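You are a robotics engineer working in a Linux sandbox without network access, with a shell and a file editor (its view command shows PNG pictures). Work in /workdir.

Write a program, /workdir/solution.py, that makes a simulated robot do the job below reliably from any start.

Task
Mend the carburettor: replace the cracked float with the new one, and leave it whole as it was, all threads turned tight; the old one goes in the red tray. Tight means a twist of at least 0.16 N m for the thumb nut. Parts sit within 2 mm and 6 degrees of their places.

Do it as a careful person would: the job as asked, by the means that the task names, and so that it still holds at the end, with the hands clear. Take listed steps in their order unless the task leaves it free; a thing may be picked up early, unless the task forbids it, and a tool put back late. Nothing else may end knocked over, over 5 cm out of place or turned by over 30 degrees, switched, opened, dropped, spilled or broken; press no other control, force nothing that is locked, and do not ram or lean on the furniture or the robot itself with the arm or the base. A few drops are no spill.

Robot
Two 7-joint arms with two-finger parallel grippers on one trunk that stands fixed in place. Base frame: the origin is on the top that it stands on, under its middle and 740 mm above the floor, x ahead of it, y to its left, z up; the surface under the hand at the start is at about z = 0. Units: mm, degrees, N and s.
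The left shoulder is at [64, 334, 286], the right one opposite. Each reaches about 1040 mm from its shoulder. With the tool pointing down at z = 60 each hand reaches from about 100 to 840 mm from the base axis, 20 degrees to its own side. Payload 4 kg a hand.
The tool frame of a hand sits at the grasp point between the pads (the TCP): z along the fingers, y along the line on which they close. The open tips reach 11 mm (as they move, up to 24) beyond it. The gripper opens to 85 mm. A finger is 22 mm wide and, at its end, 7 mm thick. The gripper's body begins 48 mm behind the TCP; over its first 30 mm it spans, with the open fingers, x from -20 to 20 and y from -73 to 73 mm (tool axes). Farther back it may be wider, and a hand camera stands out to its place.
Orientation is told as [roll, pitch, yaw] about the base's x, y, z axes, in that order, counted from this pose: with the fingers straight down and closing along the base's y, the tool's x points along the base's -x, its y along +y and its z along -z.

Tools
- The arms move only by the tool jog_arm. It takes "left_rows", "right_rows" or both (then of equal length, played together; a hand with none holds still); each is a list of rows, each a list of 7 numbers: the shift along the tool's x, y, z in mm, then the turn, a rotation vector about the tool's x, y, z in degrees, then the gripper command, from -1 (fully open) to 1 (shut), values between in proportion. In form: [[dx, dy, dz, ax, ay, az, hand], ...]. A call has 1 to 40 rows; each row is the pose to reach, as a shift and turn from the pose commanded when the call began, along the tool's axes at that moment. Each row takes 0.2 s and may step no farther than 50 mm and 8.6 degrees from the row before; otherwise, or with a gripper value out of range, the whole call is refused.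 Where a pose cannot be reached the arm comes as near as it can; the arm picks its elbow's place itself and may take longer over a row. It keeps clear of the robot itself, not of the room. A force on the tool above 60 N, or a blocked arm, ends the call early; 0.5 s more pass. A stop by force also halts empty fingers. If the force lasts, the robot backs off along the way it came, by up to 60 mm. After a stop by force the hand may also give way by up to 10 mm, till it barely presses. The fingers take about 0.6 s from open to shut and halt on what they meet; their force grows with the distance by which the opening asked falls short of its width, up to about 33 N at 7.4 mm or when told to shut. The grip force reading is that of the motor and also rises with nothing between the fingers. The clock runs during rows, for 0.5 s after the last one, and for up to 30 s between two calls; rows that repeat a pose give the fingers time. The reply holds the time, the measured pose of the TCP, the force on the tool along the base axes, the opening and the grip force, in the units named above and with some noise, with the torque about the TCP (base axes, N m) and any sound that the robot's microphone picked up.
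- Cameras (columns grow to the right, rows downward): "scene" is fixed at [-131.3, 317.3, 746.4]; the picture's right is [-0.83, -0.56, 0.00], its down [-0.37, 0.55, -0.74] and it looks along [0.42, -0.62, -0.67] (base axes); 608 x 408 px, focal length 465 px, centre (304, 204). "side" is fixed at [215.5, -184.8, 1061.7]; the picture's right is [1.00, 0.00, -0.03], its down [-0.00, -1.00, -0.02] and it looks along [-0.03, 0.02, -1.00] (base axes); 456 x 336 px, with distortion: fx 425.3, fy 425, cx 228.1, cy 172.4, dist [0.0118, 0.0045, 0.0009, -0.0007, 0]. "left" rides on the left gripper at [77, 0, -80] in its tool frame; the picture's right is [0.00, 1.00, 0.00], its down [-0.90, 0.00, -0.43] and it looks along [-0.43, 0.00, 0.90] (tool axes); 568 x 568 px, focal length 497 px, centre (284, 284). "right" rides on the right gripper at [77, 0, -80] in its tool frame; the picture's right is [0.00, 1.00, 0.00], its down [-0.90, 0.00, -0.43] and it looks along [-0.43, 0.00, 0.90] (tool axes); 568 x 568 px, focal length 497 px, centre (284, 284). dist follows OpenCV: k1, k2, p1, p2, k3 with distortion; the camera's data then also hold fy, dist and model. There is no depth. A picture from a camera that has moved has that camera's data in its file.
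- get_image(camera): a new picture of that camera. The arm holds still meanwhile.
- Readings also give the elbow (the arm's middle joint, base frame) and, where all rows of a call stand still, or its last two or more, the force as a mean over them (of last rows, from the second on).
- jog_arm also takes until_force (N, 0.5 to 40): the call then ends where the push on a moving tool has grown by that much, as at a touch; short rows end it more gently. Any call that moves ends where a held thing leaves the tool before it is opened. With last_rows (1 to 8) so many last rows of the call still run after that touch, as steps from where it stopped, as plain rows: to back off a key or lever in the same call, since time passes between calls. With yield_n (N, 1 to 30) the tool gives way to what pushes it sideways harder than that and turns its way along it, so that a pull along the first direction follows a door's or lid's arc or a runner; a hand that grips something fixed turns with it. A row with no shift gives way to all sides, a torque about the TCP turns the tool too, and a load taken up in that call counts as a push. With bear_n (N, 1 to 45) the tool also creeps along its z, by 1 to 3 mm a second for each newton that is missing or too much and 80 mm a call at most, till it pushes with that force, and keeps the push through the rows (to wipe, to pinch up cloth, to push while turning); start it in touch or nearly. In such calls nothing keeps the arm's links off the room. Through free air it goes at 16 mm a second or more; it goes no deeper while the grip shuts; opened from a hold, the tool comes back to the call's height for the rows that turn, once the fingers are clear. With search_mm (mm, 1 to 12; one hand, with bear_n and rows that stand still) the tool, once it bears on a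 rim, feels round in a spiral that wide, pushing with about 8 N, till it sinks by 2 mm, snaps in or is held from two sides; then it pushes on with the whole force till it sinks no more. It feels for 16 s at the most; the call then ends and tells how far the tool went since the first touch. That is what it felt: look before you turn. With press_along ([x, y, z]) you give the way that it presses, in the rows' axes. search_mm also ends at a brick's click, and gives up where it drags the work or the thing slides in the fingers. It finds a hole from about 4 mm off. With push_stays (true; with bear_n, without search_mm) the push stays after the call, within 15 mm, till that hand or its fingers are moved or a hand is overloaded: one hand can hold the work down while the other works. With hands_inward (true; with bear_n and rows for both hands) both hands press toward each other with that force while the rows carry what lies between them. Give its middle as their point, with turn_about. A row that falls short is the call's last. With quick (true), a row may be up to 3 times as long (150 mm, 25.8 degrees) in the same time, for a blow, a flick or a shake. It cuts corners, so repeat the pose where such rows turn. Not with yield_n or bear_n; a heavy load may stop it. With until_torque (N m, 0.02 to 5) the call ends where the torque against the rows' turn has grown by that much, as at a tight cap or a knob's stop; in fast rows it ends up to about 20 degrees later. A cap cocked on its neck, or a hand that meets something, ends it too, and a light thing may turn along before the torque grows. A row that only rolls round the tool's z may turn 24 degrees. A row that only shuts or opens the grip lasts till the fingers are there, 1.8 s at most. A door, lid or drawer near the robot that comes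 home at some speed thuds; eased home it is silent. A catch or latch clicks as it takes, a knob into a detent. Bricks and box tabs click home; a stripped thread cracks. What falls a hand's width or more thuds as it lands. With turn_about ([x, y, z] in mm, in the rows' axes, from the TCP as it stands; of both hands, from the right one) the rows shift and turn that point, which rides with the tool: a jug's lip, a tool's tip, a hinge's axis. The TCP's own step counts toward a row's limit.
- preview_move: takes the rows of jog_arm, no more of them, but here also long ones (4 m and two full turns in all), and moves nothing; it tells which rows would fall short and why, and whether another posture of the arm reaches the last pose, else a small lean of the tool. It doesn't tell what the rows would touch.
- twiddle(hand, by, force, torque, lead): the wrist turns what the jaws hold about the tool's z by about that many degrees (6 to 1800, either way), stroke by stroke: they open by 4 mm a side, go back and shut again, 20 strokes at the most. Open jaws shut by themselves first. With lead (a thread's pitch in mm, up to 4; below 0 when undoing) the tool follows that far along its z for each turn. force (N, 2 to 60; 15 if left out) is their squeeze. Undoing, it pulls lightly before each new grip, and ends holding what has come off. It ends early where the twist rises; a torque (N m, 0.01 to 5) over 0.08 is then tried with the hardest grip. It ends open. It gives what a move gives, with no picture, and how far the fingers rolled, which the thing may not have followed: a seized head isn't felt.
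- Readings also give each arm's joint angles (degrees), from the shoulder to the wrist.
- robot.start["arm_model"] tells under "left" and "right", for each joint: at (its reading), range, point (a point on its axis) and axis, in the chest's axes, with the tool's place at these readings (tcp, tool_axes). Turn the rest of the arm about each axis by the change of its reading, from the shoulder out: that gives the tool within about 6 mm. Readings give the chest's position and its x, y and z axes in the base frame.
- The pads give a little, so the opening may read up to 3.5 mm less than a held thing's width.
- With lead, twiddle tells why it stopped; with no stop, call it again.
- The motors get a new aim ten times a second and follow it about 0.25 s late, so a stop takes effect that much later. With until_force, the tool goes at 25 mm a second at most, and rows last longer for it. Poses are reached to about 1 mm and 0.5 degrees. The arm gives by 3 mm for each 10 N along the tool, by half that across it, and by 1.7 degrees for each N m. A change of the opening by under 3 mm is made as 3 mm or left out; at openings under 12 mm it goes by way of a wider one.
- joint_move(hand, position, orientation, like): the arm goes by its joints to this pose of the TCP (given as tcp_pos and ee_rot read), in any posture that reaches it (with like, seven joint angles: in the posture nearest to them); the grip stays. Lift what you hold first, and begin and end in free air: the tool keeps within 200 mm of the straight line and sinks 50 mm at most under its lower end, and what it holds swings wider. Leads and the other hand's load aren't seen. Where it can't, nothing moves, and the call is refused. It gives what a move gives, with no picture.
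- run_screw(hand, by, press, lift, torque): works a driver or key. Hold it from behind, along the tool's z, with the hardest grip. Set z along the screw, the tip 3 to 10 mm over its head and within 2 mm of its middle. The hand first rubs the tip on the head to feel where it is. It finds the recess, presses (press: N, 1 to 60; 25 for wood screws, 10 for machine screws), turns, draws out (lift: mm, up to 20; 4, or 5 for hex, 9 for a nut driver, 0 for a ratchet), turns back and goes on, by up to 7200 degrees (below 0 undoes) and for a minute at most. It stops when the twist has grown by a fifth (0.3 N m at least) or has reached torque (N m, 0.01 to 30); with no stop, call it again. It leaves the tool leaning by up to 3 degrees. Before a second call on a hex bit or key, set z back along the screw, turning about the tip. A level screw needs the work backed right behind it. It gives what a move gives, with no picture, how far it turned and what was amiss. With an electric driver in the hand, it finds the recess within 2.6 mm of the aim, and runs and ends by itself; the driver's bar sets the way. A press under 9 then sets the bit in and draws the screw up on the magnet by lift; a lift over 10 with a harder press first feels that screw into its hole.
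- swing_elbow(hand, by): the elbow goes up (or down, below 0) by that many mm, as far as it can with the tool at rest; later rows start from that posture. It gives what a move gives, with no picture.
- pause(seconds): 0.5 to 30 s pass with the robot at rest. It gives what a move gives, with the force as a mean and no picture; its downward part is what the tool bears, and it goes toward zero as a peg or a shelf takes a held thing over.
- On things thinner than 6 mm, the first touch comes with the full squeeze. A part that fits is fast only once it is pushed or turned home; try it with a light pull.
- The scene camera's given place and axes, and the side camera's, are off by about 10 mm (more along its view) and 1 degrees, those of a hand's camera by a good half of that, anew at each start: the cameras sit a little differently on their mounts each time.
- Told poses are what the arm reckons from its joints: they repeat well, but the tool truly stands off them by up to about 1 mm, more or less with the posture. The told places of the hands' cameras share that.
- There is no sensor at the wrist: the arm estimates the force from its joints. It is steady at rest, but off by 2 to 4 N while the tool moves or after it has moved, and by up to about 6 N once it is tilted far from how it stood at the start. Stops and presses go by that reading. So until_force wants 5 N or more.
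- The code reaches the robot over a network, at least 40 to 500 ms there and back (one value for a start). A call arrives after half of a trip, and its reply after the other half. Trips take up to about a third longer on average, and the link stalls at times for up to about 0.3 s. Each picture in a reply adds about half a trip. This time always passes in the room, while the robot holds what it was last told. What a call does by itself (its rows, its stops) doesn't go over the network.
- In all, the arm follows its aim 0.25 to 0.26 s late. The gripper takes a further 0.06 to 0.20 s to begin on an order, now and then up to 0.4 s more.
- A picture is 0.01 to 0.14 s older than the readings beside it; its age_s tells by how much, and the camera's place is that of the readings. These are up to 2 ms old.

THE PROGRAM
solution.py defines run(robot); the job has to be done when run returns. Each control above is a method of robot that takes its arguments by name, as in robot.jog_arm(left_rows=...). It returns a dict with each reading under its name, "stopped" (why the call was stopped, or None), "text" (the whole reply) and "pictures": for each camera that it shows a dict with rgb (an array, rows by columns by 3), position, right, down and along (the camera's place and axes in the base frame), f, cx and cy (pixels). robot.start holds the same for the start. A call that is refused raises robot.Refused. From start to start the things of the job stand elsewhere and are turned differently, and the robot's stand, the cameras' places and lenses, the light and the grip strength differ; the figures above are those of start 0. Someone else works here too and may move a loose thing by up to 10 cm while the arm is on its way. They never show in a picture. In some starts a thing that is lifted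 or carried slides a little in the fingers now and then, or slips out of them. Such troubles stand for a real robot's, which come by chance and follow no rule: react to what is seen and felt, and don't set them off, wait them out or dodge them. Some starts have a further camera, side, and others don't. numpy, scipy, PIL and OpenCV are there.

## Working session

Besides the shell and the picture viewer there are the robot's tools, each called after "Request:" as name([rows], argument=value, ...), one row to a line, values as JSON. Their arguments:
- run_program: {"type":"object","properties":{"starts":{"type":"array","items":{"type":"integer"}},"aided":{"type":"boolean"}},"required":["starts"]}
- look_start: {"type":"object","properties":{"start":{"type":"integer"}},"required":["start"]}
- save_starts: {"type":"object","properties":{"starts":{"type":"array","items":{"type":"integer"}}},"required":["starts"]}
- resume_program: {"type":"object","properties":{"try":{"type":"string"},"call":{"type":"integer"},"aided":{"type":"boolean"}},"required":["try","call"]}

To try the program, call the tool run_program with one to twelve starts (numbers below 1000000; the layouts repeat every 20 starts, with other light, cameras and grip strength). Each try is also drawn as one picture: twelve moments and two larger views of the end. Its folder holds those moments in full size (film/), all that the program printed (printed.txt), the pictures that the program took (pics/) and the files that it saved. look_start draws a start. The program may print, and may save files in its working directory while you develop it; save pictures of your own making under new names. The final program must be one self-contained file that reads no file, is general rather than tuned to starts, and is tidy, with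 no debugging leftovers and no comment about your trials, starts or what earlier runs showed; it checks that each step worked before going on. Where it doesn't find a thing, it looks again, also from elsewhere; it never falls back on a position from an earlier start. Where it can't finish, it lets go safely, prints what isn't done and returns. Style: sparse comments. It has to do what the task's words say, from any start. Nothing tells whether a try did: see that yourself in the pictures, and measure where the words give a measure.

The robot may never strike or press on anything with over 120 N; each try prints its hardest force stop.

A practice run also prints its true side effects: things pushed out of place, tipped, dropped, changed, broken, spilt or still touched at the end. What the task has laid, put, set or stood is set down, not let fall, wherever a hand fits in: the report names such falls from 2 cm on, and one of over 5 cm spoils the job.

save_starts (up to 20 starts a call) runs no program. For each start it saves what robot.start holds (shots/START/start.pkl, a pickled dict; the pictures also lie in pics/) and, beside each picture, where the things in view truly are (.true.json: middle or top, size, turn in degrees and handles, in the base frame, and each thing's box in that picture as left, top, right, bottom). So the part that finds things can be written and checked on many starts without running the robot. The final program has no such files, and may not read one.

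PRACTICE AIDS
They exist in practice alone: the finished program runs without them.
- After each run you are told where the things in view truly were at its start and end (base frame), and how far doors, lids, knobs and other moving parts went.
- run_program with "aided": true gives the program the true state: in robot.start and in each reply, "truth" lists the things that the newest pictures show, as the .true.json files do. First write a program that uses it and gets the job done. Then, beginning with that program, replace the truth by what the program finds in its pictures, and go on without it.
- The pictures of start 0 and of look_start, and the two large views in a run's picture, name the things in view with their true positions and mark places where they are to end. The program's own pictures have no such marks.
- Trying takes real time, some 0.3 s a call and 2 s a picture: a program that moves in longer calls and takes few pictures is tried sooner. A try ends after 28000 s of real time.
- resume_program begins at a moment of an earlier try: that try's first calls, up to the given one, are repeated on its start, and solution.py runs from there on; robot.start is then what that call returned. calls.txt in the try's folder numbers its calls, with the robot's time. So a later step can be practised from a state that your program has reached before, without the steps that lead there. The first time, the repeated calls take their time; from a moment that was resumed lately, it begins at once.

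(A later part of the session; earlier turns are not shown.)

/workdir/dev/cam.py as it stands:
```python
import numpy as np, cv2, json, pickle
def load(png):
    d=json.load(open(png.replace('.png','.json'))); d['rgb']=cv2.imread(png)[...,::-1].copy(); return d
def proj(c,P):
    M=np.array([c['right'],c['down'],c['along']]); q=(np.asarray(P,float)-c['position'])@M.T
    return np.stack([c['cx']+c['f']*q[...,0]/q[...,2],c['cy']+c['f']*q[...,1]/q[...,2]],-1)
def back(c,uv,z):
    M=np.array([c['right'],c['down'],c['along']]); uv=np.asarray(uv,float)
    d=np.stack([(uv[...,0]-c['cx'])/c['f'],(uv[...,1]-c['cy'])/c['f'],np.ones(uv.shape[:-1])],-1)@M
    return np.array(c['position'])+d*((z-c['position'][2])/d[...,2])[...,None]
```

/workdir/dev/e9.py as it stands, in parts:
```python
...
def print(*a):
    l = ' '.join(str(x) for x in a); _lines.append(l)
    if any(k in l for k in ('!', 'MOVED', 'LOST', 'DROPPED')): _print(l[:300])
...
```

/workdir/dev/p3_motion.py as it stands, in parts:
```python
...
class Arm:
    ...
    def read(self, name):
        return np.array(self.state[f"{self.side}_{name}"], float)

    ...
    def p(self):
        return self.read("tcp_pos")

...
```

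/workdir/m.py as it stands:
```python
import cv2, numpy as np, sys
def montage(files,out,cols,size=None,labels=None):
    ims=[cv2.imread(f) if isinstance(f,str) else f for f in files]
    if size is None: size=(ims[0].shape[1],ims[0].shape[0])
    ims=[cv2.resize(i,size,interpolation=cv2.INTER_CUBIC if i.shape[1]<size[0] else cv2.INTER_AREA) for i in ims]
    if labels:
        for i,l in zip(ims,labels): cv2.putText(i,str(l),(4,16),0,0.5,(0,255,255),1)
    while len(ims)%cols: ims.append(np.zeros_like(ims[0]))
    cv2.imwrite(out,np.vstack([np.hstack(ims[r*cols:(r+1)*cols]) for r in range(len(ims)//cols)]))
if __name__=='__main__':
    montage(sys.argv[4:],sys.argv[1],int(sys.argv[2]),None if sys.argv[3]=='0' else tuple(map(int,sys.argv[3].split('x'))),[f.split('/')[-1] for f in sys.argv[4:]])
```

```bash
cd /workdir; for s in 21 22 25 27 28 29 30 31 33 35 38 39; do echo "== $s"; python3 - <<E
import re,numpy as np
L=open('runs/013_start$s/notes.txt').read().split('\n')
R=[(l.split()[1],[float(x) for x in re.search(r'rel \[(.*?)\]',l).group(1).split()],re.search(r'\], (\d+),',l).group(1)) for l in L if 'carry' in l and 'rel [' in l]
print(' '.join(f"({r[1][0]:.0f},{r[1][2]:.0f},t{r[2]})" for r in R))
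E
done; grep -B6 -A6 'MOVED LOW' runs/013_start31/notes.txt | cut -c1-200; grep -h -A3 '^near' runs/013_start2[12]/notes.txt | cut -c1-70
```

```text
== 21
(0,17,t0) (0,18,t0) (0,18,t0) (-0,18,t0) (0,18,t0) (0,18,t0) (0,18,t0) (-0,17,t0) (0,18,t0) (1,18,t0) (0,17,t0) (0,17,t0) (0,17,t0) (1,17,t0) (-0,17,t0) (0,18,t0) (1,17,t0) (1,17,t0) (0,17,t0) (-0,17,t0) (0,18,t0)
== 22
(-0,18,t0) (0,17,t0) (0,18,t0) (-1,18,t0) (-1,18,t0) (-1,17,t0) (-1,17,t0) (1,17,t0) (1,17,t0) (2,17,t0) (1,17,t0) (-0,17,t0) (1,17,t0) (1,18,t0) (0,17,t0) (0,17,t0) (0,17,t0) (0,17,t0) (-0,17,t0) (-0,16,t0) (0,17,t0)
== 25
(-1,16,t0) (-1,17,t0) (0,16,t0) (-0,16,t0) (-0,16,t0) (-0,16,t0) (-1,16,t0) (0,17,t0) (0,17,t0) (1,16,t0) (-1,16,t0) (-0,16,t0) (-0,17,t0) (-1,16,t0) (0,17,t0) (0,16,t0) (1,17,t0) (0,16,t0) (0,18,t0) (-1,17,t0) (0,17,t0)
== 27
(0,18,t0) (0,18,t0) (0,17,t0) (0,17,t0) (0,18,t0) (-0,17,t0) (1,18,t0) (1,17,t0) (1,17,t0) (1,17,t1) (1,17,t0) (1,18,t0) (0,17,t0) (1,17,t0) (1,16,t0) (0,17,t0) (1,16,t0) (1,17,t0) (1,17,t0) (1,16,t0) (0,17,t0)
== 28
(0,17,t0) (-0,17,t0) (-0,17,t0) (-1,16,t0) (-0,17,t0) (-1,17,t0) (-0,17,t0) (-1,17,t0) (-1,18,t0) (-1,17,t0) (-1,17,t0) (-0,18,t0) (-1,18,t0) (0,18,t0) (-0,17,t0) (0,17,t0) (0,18,t1) (-0,17,t0) (-0,18,t1) (0,17,t0) (0,17,t0)
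== 29
(0,16,t0) (0,16,t0) (0,16,t0) (0,16,t0) (-0,16,t0) (0,17,t0) (0,16,t0) (-0,17,t0) (-1,16,t0) (-1,17,t0) (0,17,t0) (-1,16,t1) (-0,17,t0) (0,16,t0) (0,16,t0) (-0,17,t0) (-1,17,t0) (1,16,t0) (-1,17,t0) (-1,17,t0) (0,16,t0)
== 30
(0,18,t0) (0,18,t0) (0,18,t0) (0,17,t0) (0,18,t0) (0,18,t0) (0,17,t0) (2,18,t0) (1,18,t0) (2,17,t0) (2,17,t0) (1,17,t1) (2,17,t0) (2,17,t0) (2,18,t0) (2,17,t0) (2,17,t0) (2,16,t0) (2,17,t0) (1,16,t0) (2,17,t0)
== 31
(-0,17,t0) (-0,16,t0) (0,16,t0) (0,16,t0) (0,16,t0) (-1,16,t0) (-1,16,t0) (-1,17,t0) (-2,17,t4) (-5,24,t0) (-5,23,t4) (-5,23,t0) (-5,24,t4) (-6,26,t0) (-0,16,t0) (-1,18,t5) (-0,17,t0) (-1,17,t5) (-1,17,t0) (-2,18,t4) (-1,17,t0)
== 33
(0,15,t0) (-1,16,t0) (-1,16,t0) (-1,16,t0) (-1,17,t0) (0,16,t0) (-0,16,t0) (0,16,t0) (0,18,t0) (-0,18,t0) (0,18,t0) (-0,18,t0) (-0,18,t0) (0,18,t0) (-0,16,t0) (-0,17,t0) (-1,17,t0) (-1,17,t0) (-1,17,t0) (-1,17,t0) (0,16,t0)
== 35
(1,17,t0) (0,17,t0) (0,18,t0) (-0,17,t0) (0,17,t0) (1,17,t0) (-0,17,t0) (-0,17,t0) (-1,17,t0) (-0,17,t0) (-1,16,t0) (-0,17,t0) (-1,17,t0) (-1,17,t0) (0,17,t0) (0,18,t0) (0,17,t0) (0,17,t0) (0,17,t0) (-0,17,t0) (-1,18,t0)
== 38
(1,16,t0) (1,16,t0) (2,16,t0) (0,16,t0) (1,17,t0) (1,16,t0) (1,17,t0) (0,18,t0) (1,18,t0) (1,18,t0) (0,16,t0) (-0,18,t0) (-0,17,t0) (1,17,t0) (-1,17,t0) (-1,17,t0) (1,17,t0) (-1,16,t0) (0,17,t0) (0,16,t0) (-1,17,t0)
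== 39
(-1,18,t0) (-1,17,t0) (-0,17,t0) (-1,17,t0) (-0,17,t0) (-0,17,t0) (-1,17,t0) (0,18,t0) (0,18,t0) (-0,17,t0) (1,18,t0) (1,18,t0) (0,17,t0) (0,17,t0) (1,18,t0) (1,17,t0) (0,17,t0) (1,17,t0) (0,17,t0) (1,17,t0) (-0,17,t0)
   carry 97.8 True w 43.7 rel [ 0.2 -0.4 16.2] ([549.0, -20.0, 173.0], 0, 63.0)
   carry 101.6 True w 43.7 rel [-0.8 -0.5 15.8] ([714.0, 144.0, 174.0], 0, 83.0)
   carry 104.2 True w 43.7 rel [-1.4 -0.2 15.8] ([714.0, 144.0, 29.0], 0, 83.0)
put t 108.0 [715.  144.   25.2] err [ 0.  -1.   1.2] tw 0 lean 0 w 43.7 J [16, 67, -1, 44, 2, 68, 0] E [435. 232. 449.]
   put ([715.0, 144.0, 9.0], 0, 83.0)
hi clr 110 ([715.0, 144.0, 9.0], 0, 83.0) t 114.6 [714.9 143.2 120.7] err [-0.1 -0.8  0.7] tw 0 lean 0 w 60.3 J [16, 62, -1, 38, 1, 80, 0] E [419. 236. 484.]
MOVED LOW [715. 144.   0.] ([746.0, 78.0, 9.0], 0, 87.0)
hi clr 110 ([746.0, 78.0, 9.0], 0, 87.0) t 119.6 [715.  143.3 121.1] err [ 0.  -0.7  1.1] tw 0 lean 0 w 60.3 J [16, 62, -1, 38, 1, 80, 0] E [419. 236. 484.]
MOVED [715. 144.   0.] ([746.0, 78.0, 9.0], 0, 87.0)
hi clr 94 ([746.0, 78.0, 9.0], 0, 87.0) t 122.7 [746.4  76.5 120.8] err [ 0.4 -1.5  0.8] tw 0 lean 6 w 60.3 J [20, 66, -1, 28, 2, 79, 0] E [424. 203. 454.]
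at ([746.0, 78.0, 9.0], 0, 87.0) t 132.3 [746.5  77.9  26.8] err [ 0.5 -0.1 -0.2] tw 0 lean 5 w 60.3 J [20, 72, -1, 33, 1, 70, 0] E [438. 200. 416.]
grip ([746.0, 78.0, 9.0], 0, 87.0) t 134.9 [746.4  77.9  27.3] err [ 0.4 -0.1  0.3] tw 0 lean 5 w 44.0 J [20, 72, -1, 32, 1, 71, -1] E [439. 199. 412.]
   carry 136.7 True w 44.0 rel [-1.2 -0.8 16.9] ([746.0, 79.0, 42.0], 0, 87.0)
near t 26.0 [ 320.1 -188.6  169.3] err [ 0.1 -0.6 -0.7] tw -100 lean 0
    settle [0.7 0.6 0.3] [0.  0.  0.3]
    settle [-0.4 -0.2  0.3] [0.  0.  0.3]
    settle [-0.4 -0.2  0.3] [0.  0.  0.3]
near t 36.1 [ 319.6 -187.7  169.6] err [-0.4  0.3 -0.4] tw 100 lean 0 
    settle [0.  0.  0.1] [0.1 0.1 0. ]
    settle [0.  0.  0.1] [0.1 0.1 0. ]
    settle [0.  0.  0.1] [0.1 0.1 0. ]
near t 40.5 [ 320.  -112.1  169.7] err [ 0.  -0.1 -0.3] tw 100 lean 0 
    settle [-0.3  0.1 -0.1] [0.  0.2 0.1]
    settle [-0.3  0.1 -0.1] [0.  0.2 0.1]
    settle [-0.3  0.1 -0.1] [0.  0.2 0.1]
near t 50.6 [ 320.4 -112.6  170.5] err [ 0.4 -0.6  0.5] tw -100 lean 0
    settle [ 0.4 -0.4  0.6] [-0.1  0.1  0.2]
    settle [-0.1  0.4  0.4] [-0.1  0.1  0.2]
    settle [-0.3  0.4 -0.8] [-0.1  0.1  0.2]
--
near t 34.0 [ 320.5 -138.5  169.2] err [ 0.5 -0.5 -0.8] tw -100 lean 0
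    settle [-0.3  0.6  0.7] [ 0.   0.  -0.1]
    settle [-0.3  0.6  0.7] [ 0.1  0.  -0.1]
    settle [ 0.5 -0.4 -0.5] [ 0.1  0.  -0.1]
near t 45.5 [ 320.5 -138.6  169.2] err [ 0.5 -0.6 -0.8] tw 100 lean 0 
    settle [-0.2  0.1  0. ] [ 0.2  0.1 -0.1]
    settle [-0.2  0.1  0. ] [ 0.2  0.1 -0.1]
    settle [ 0.5 -0.6 -0.1] [ 0.2  0.1 -0.1]
near t 51.0 [320.3 -61.9 170.2] err [0.3 0.1 0.2] tw 100 lean 0 w 85.2
    settle [ 0.4 -0.2  0.4] [ 0.2  0.2 -0. ]
    settle [ 0.5 -0.3 -0.8] [ 0.2  0.2 -0.1]
    settle [-0.5  0.6  0.6] [ 0.2  0.2 -0. ]
near t 62.4 [319.7 -62.1 170. ] err [-0.3 -0.1  0. ] tw -100 lean 0 w 
    settle [-0.4  0.   0.1] [0.  0.  0.1]
    settle [-0.4  0.   0. ] [0.  0.  0.2]
    settle [ 0.5  0.5 -0.1] [0.  0.  0.1]
```

```bash
cd /workdir; grep -A22 'MOVED \[' runs/013_start31/notes.txt | cut -c1-170 | tail -20; python3 - <<'E'
import pickle
L=pickle.load(open('runs/013_start31/log.pkl','rb'))['log']
f=[f"runs/013_start31/pics/{e['n']:03d}_left.png" for e in L if e['call']=='get_image' and e['tag'].startswith('float')]
import os,sys
print(len(f),os.path.exists(f[0]),f[12:30])
sys.path.insert(0,'.')
from m import montage
f=f[12:30]
montage(f,'/tmp/m1.png',6,(310,310),[x[-12:] for x in f])
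E
```

```text
grip ([746.0, 78.0, 9.0], 0, 87.0) t 134.9 [746.4  77.9  27.3] err [ 0.4 -0.1  0.3] tw 0 lean 5 w 44.0 J [20, 72, -1, 32, 1, 71, -1] E [439. 199. 412.]
   carry 136.7 True w 44.0 rel [-1.2 -0.8 16.9] ([746.0, 79.0, 42.0], 0, 87.0)
   carry 139.2 True w 44.0 rel [-1.6 -0.4 17.3] ([747.0, 77.0, 173.0], 4, 86.0)
   carry 142.2 True w 44.0 rel [-5.3  0.5 24.1] ([548.0, -19.0, 166.0], 0, 72.0)
   carry 145.2 True w 44.0 rel [-4.6  0.2 23.4] ([746.0, 78.0, 166.0], 4, 87.0)
   carry 148.3 True w 44.0 rel [-5.   0.3 23.2] ([548.0, -19.0, 167.0], 0, 72.0)
   carry 151.3 True w 44.0 rel [-4.9 -0.5 23.6] ([745.0, 78.0, 166.0], 4, 87.0)
   carry 153.9 True w 44.0 rel [-6.5 -0.1 25.9] ([744.0, 79.0, 22.0], 0, 87.0)
put t 157.5 [746.9  77.5  32.8] err [0. 0. 0.] tw 0 lean 5 w 44.0 J [20, 72, -1, 31, 1, 72, 0] E [439. 198. 413.]
   put ([744.0, 79.0, 9.0], 0, 87.0)
hi clr 96 ([744.0, 79.0, 9.0], 0, 87.0) t 163.5 [742.5  79.4 119.9] err [-1.5  0.4 -0.1] tw 0 lean 5 w 60.3 J [20, 67, -1, 28, 1, 80, 0] E [425. 205. 453.]
at ([744.0, 79.0, 9.0], 0, 87.0) t 173.2 [743.3  79.6  26.2] err [-0.7  0.6 -0.6] tw 0 lean 4 w 60.3 J [20, 72, -1, 32, 1, 72, 0] E [440. 200. 412.]
grip ([744.0, 80.0, 9.0], 0, 87.0) t 175.9 [743.7  79.5  26.6] err [-0.3  0.5 -0.2] tw 0 lean 4 w 44.0 J [20, 72, -1, 32, 1, 72, 0] E [439. 199. 413.]
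   carry 177.7 True w 44.0 rel [-0.1 -0.  16. ] ([744.0, 79.0, 42.0], 0, 87.0)
   carry 180.2 True w 44.0 rel [-0.6 -0.8 17.9] ([746.0, 79.0, 172.0], 5, 87.0)
   carry 183.4 True w 44.0 rel [-0.5  0.8 16.6] ([549.0, -20.0, 172.0], 0, 72.0)
   carry 186.4 True w 44.0 rel [-1.  -0.4 17.3] ([746.0, 79.0, 172.0], 5, 87.0)
   carry 189.4 True w 44.0 rel [-0.8 -0.1 17.4] ([549.0, -20.0, 172.0], 0, 72.0)
   carry 192.7 True w 44.0 rel [-1.5 -0.3 17.7] ([745.0, 79.0, 172.0], 4, 89.0)
   carry 195.5 True w 44.0 rel [-1.  -0.3 17. ] ([744.0, 79.0, 27.0], 0, 89.0)
39 False ['runs/013_start31/pics/069_left.png', 'runs/013_start31/pics/071_left.png', 'runs/013_start31/pics/073_left.png', 'runs/013_start31/pics/075_left.png', 'runs/013_start31/pics/077_left.png', 'runs/013_start31/pics/083_left.png', 'runs/013_start31/pics/085_left.png', 'runs/013_start31/pics/087_left.png', 'runs/013_start31/pics/089_left.png', 'runs/013_start31/pics/091_left.png', 'runs/013_start31/pics/093_left.png', 'runs/013_start31/pics/095_left.png', 'runs/013_start31/pics/097_left.png', 'runs/013_start31/pics/099_left.png', 'runs/013_start31/pics/103_left.png', 'runs/013_start31/pics/105_left.png', 'runs/013_start31/pics/107_left.png', 'runs/013_start31/pics/113_left.png'][ WARN:0@0.009] global loadsave.cpp:275 findDecoder imread_('runs/013_start31/pics/069_left.png'): can't open/read file: check file path/integrity
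[ WARN:0@0.009] global loadsave.cpp:275 findDecoder imread_('runs/013_start31/pics/071_left.png'): can't open/read file: check file path/integrity
[ WARN:0@0.032] global loadsave.cpp:275 findDecoder imread_('runs/013_start31/pics/077_left.png'): can't open/read file: check file path/integrity
[ WARN:0@0.032] global loadsave.cpp:275 findDecoder imread_('runs/013_start31/pics/083_left.png'): can't open/read file: check file path/integrity
[ WARN:0@0.042] global loadsave.cpp:275 findDecoder imread_('runs/013_start31/pics/087_left.png'): can't open/read file: check file path/integrity
[ WARN:0@0.042] global loadsave.cpp:275 findDecoder imread_('runs/013_start31/pics/089_left.png'): can't open/read file: check file path/integrity
[ WARN:0@0.042] global loadsave.cpp:275 findDecoder imread_('runs/013_start31/pics/091_left.png'): can't open/read file: check file path/integrity
[ WARN:0@0.042] global loadsave.cpp:275 findDecoder imread_('runs/013_start31/pics/093_left.png'): can't open/read file: check file path/integrity
[ WARN:0@0.061] global loadsave.cpp:275 findDecoder imread_('runs/013_start31/pics/099_left.png'): can't open/read file: check file path/integrity
[ WARN:0@0.061] global loadsave.cpp:275 findDecoder imread_('runs/013_start31/pics/103_left.png'): can't open/read file: check file path/integrity
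[ WARN:0@0.061] global loadsave.cpp:275 findDecoder imread_('runs/013_start31/pics/105_left.png'): can't open/read file: check file path/integrity
[ WARN:0@0.061] global loadsave.cpp:275 findDecoder imread_('runs/013_start31/pics/107_left.png'): can't open/read file: check file path/integrity
Traceback (most recent call last):
  File "<stdin>", line 9, in <module>
  File "/workdir/m.py", line 5, in montage
    ims=[cv2.resize(i,size,interpolation=cv2.INTER_CUBIC if i.shape[1]<size[0] else cv2.INTER_AREA) for i in ims]
                                                            ^^^^^^^
AttributeError: 'NoneType' object has no attribute 'shape'
```

View /tmp/m1.png

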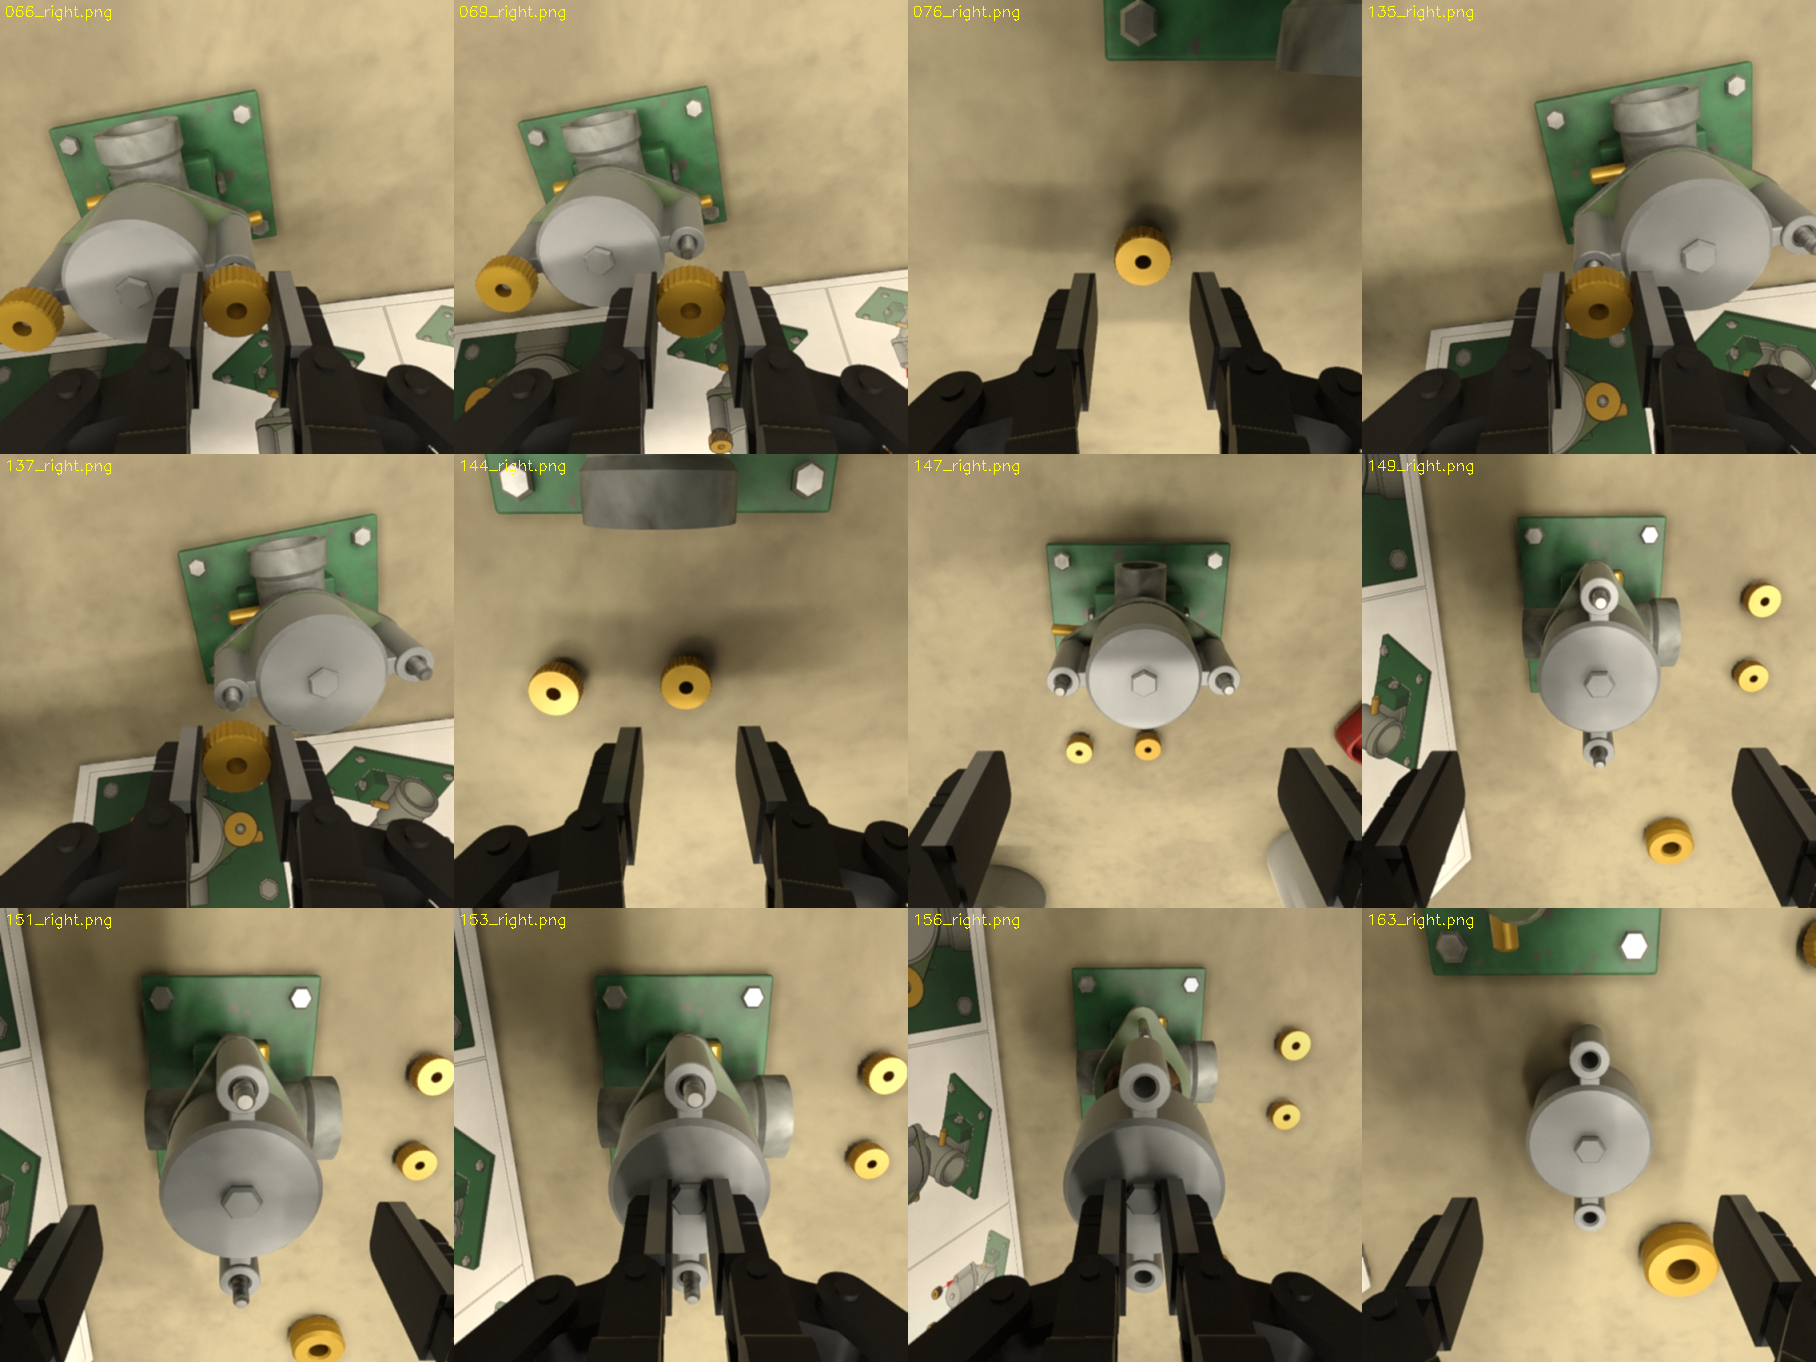

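```bash
cd /workdir; ls runs/013_start31/pics/*.png | xargs -n1 basename | tr '\n' ' '; echo; python3 - <<'E'
import pickle
L=pickle.load(open('runs/013_start31/log.pkl','rb'))['log']
print([(e['n'],e['tag']) for e in L if e['call']=='get_image'])
E
ls runs/013_start31; cat runs/013_start31/pics/004_left.json
```

```text
000_left.png 000_right.png 000_scene.png 000_side.png 005_left.png 007_left.png 010_left.png 013_left.png 016_left.png 018_left.png 020_scene.png 026_left.png 034_left.png 040_left.png 048_left.png 051_left.png 053_left.png 060_left.png 063_left.png 065_left.png 068_left.png 070_left.png 073_left.png 075_left.png 078_left.png 080_left.png 085_left.png 088_left.png 090_left.png 092_left.png 095_left.png 097_left.png 104_left.png 106_left.png 108_left.png 111_left.png 113_left.png 116_left.png 118_left.png 120_left.png 123_left.png 127_left.png 130_left.png 132_left.png 139_left.png 141_left.png 143_left.png 145_left.png 148_left.png 150_left.png 152_left.png 154_left.png 157_left.png 161_left.png 164_left.png 166_left.png 
[(4, 'cal'), (6, 'cal'), (8, 'cal'), (10, 'cal'), (12, 'cal'), (14, 'cal'), (15, 'scene'), (20, 'near'), (26, 'near'), (31, 'near'), (37, 'near'), (39, 'float_hi'), (41, 'float_lo'), (47, 'float_at'), (49, 'float_held'), (51, 'float_carry'), (53, 'float_carry'), (55, 'float_carry'), (57, 'float_carry'), (59, 'float_carry'), (61, 'float_carry'), (63, 'float_carry'), (67, 'float_put'), (69, 'float_hi'), (71, 'float_lo'), (73, 'float_hi'), (75, 'float_hi'), (77, 'float_lo'), (83, 'float_at'), (85, 'float_held'), (87, 'float_carry'), (89, 'float_carry'), (91, 'float_carry'), (93, 'float_carry'), (95, 'float_carry'), (97, 'float_carry'), (99, 'float_carry'), (103, 'float_put'), (105, 'float_hi'), (107, 'float_lo'), (113, 'float_at'), (115,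 'float_held'), (117, 'float_carry'), (119, 'float_carry'), (121, 'float_carry'), (123, 'float_carry'), (125, 'float_carry'), (127, 'float_carry'), (129, 'float_carry'), (133, 'float_put'), (135, 'tray'), (137, 'tray')]
calls.txt
film
film.png
log.pkl
notes.txt
pics
printed.txt
solution.pycat: runs/013_start31/pics/004_left.json: No such file or directory
```

```bash
cd /workdir; cat > dev/data.py <<'E'
import pickle, glob, json, cv2, numpy as np, os
def loadpic(png):
    d=json.load(open(png.replace('.png','.json'))); d['rgb']=cv2.imread(png)[...,::-1].copy(); return d
def shots(run):
    """[(file, tag, camera, state, truth)] of a run"""
    D=pickle.load(open(f'{run}/log.pkl','rb')); files=sorted((f for f in glob.glob(f'{run}/pics/*.png') if not os.path.basename(f).startswith('000')),key=lambda f:int(os.path.basename(f).split('_')[0]))
    out=[]; st=D['start']; i=0
    for e in D['log']:
        if e['call']=='get_image':
            if i<len(files): out.append(dict(file=files[i],tag=e['tag'],cam=e['kw']['camera'],state=st,truth=e['out'].get('truth')))
            i+=1
        elif e['call']!='preview_move': st=e['out']
    return out
def tr(s,name): return [t for t in s['truth'] or [] if t['name']==name and 'centre' in t]
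E
head -12 runs/013_start31/calls.txt; python3 - <<'E'
import sys; sys.path[:0]=['.','dev']
from data import *; from m import montage
S=[s for s in shots('runs/013_start31') if s['tag'].startswith('float')][12:30]
montage([s['file'] for s in S],'/tmp/m1.png',6,(310,310),[s['file'][-12:-9]+s['tag'] for s in S])
E
```

```text
1 2.5 s jog_arm
2 3.7 s jog_arm
3 6.8 s jog_arm
4 7.3 s get_image
5 11.6 s jog_arm
6 12.1 s get_image
7 17.0 s jog_arm
8 17.4 s get_image
9 19.2 s jog_arm
10 19.6 s get_image
11 23.8 s jog_arm
12 24.3 s get_image
```

View /tmp/m1.png

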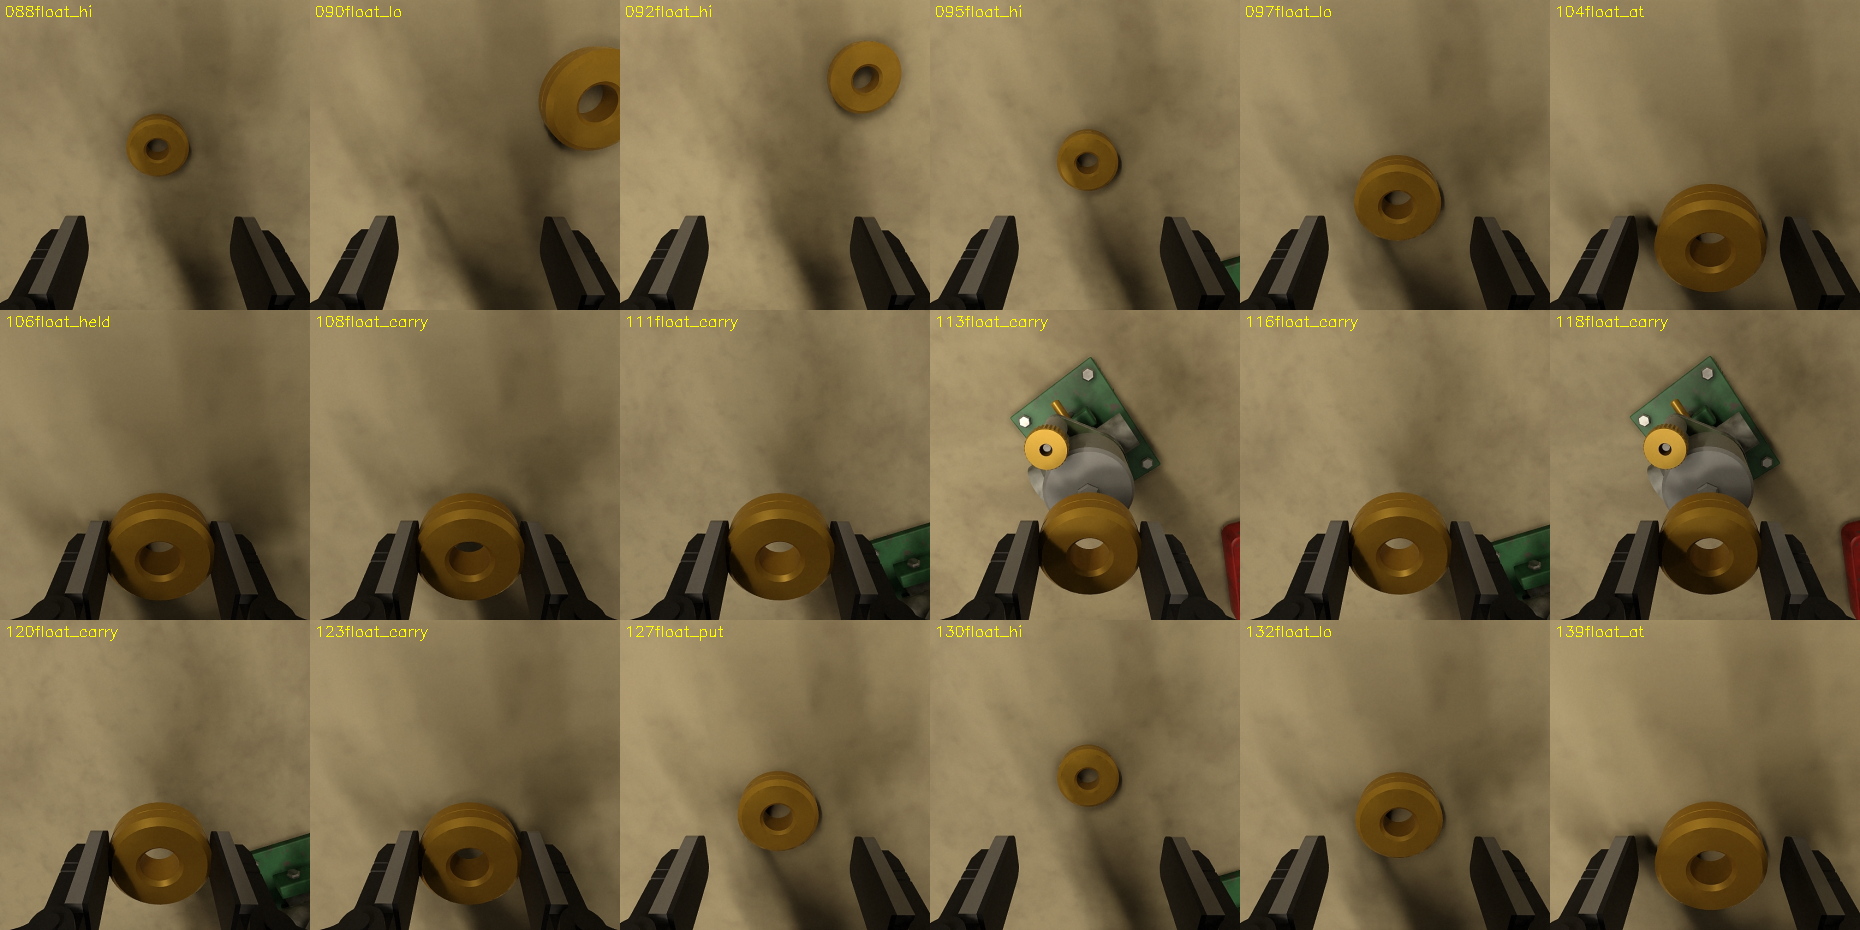

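```bash
cd /workdir; python3 - <<'E'
import sys; sys.path[:0]=['.','dev']
from data import *; from m import montage
import cam, collections
C=collections.Counter()
for f in glob.glob('shots/*/pics/*.png')+glob.glob('runs/013*/pics/000*.png'):
    d=loadpic(f); C[(f.split('_')[-1],d['rgb'].shape,d.get('model'),'dist' in d)]+=1
print(C)
ims=[]
def crop(f,P,half):
    d=loadpic(f); u=cam.proj(d,P).astype(int); im=cv2.copyMakeBorder(d['rgb'][...,::-1],150,150,150,150,0)
    return im[u[1]+150-half:u[1]+150+half,u[0]+150-half:u[0]+150+half]
for r in ('013_start21','013_start27','013_start31','013_start38'):
    S=shots('runs/'+r)
    s=[s for s in S if s['tag']=='near'][0]; p=s['state'][s['cam']+'_tcp_pos']; ims.append(crop(s['file'],[p[0],p[1],132],65))
for r in ('013_start21','013_start27','013_start31','013_start38'):
    S=shots('runs/'+r)
    s=[s for s in S if s['tag']=='float_at'][0]; p=s['state'][s['cam']+'_tcp_pos']; ims.append(crop(s['file'],[p[0],p[1],14],130))
def c2(f,x,y,h): return cv2.imread(f)[y-h:y+h,x-h:x+h]
ims+=[c2('runs/005_start0/pics/137_right.png',295,380,70),c2('runs/007_start0/pics/181_right.png',295,380,80),c2('runs/007_start0/pics/198_right.png',295,380,110),c2('runs/005_start0/pics/151_right.png',300,360,150)]
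montage(ims,'/tmp/m1.png',4,(460,460))
E
```

```text
Counter({('scene.png', (408, 608, 3), None, False): 32, ('left.png', (568, 568, 3), None, False): 32, ('right.png', (568, 568, 3), None, False): 32, ('side.png', (336, 456, 3), 'radial', True): 32})
```

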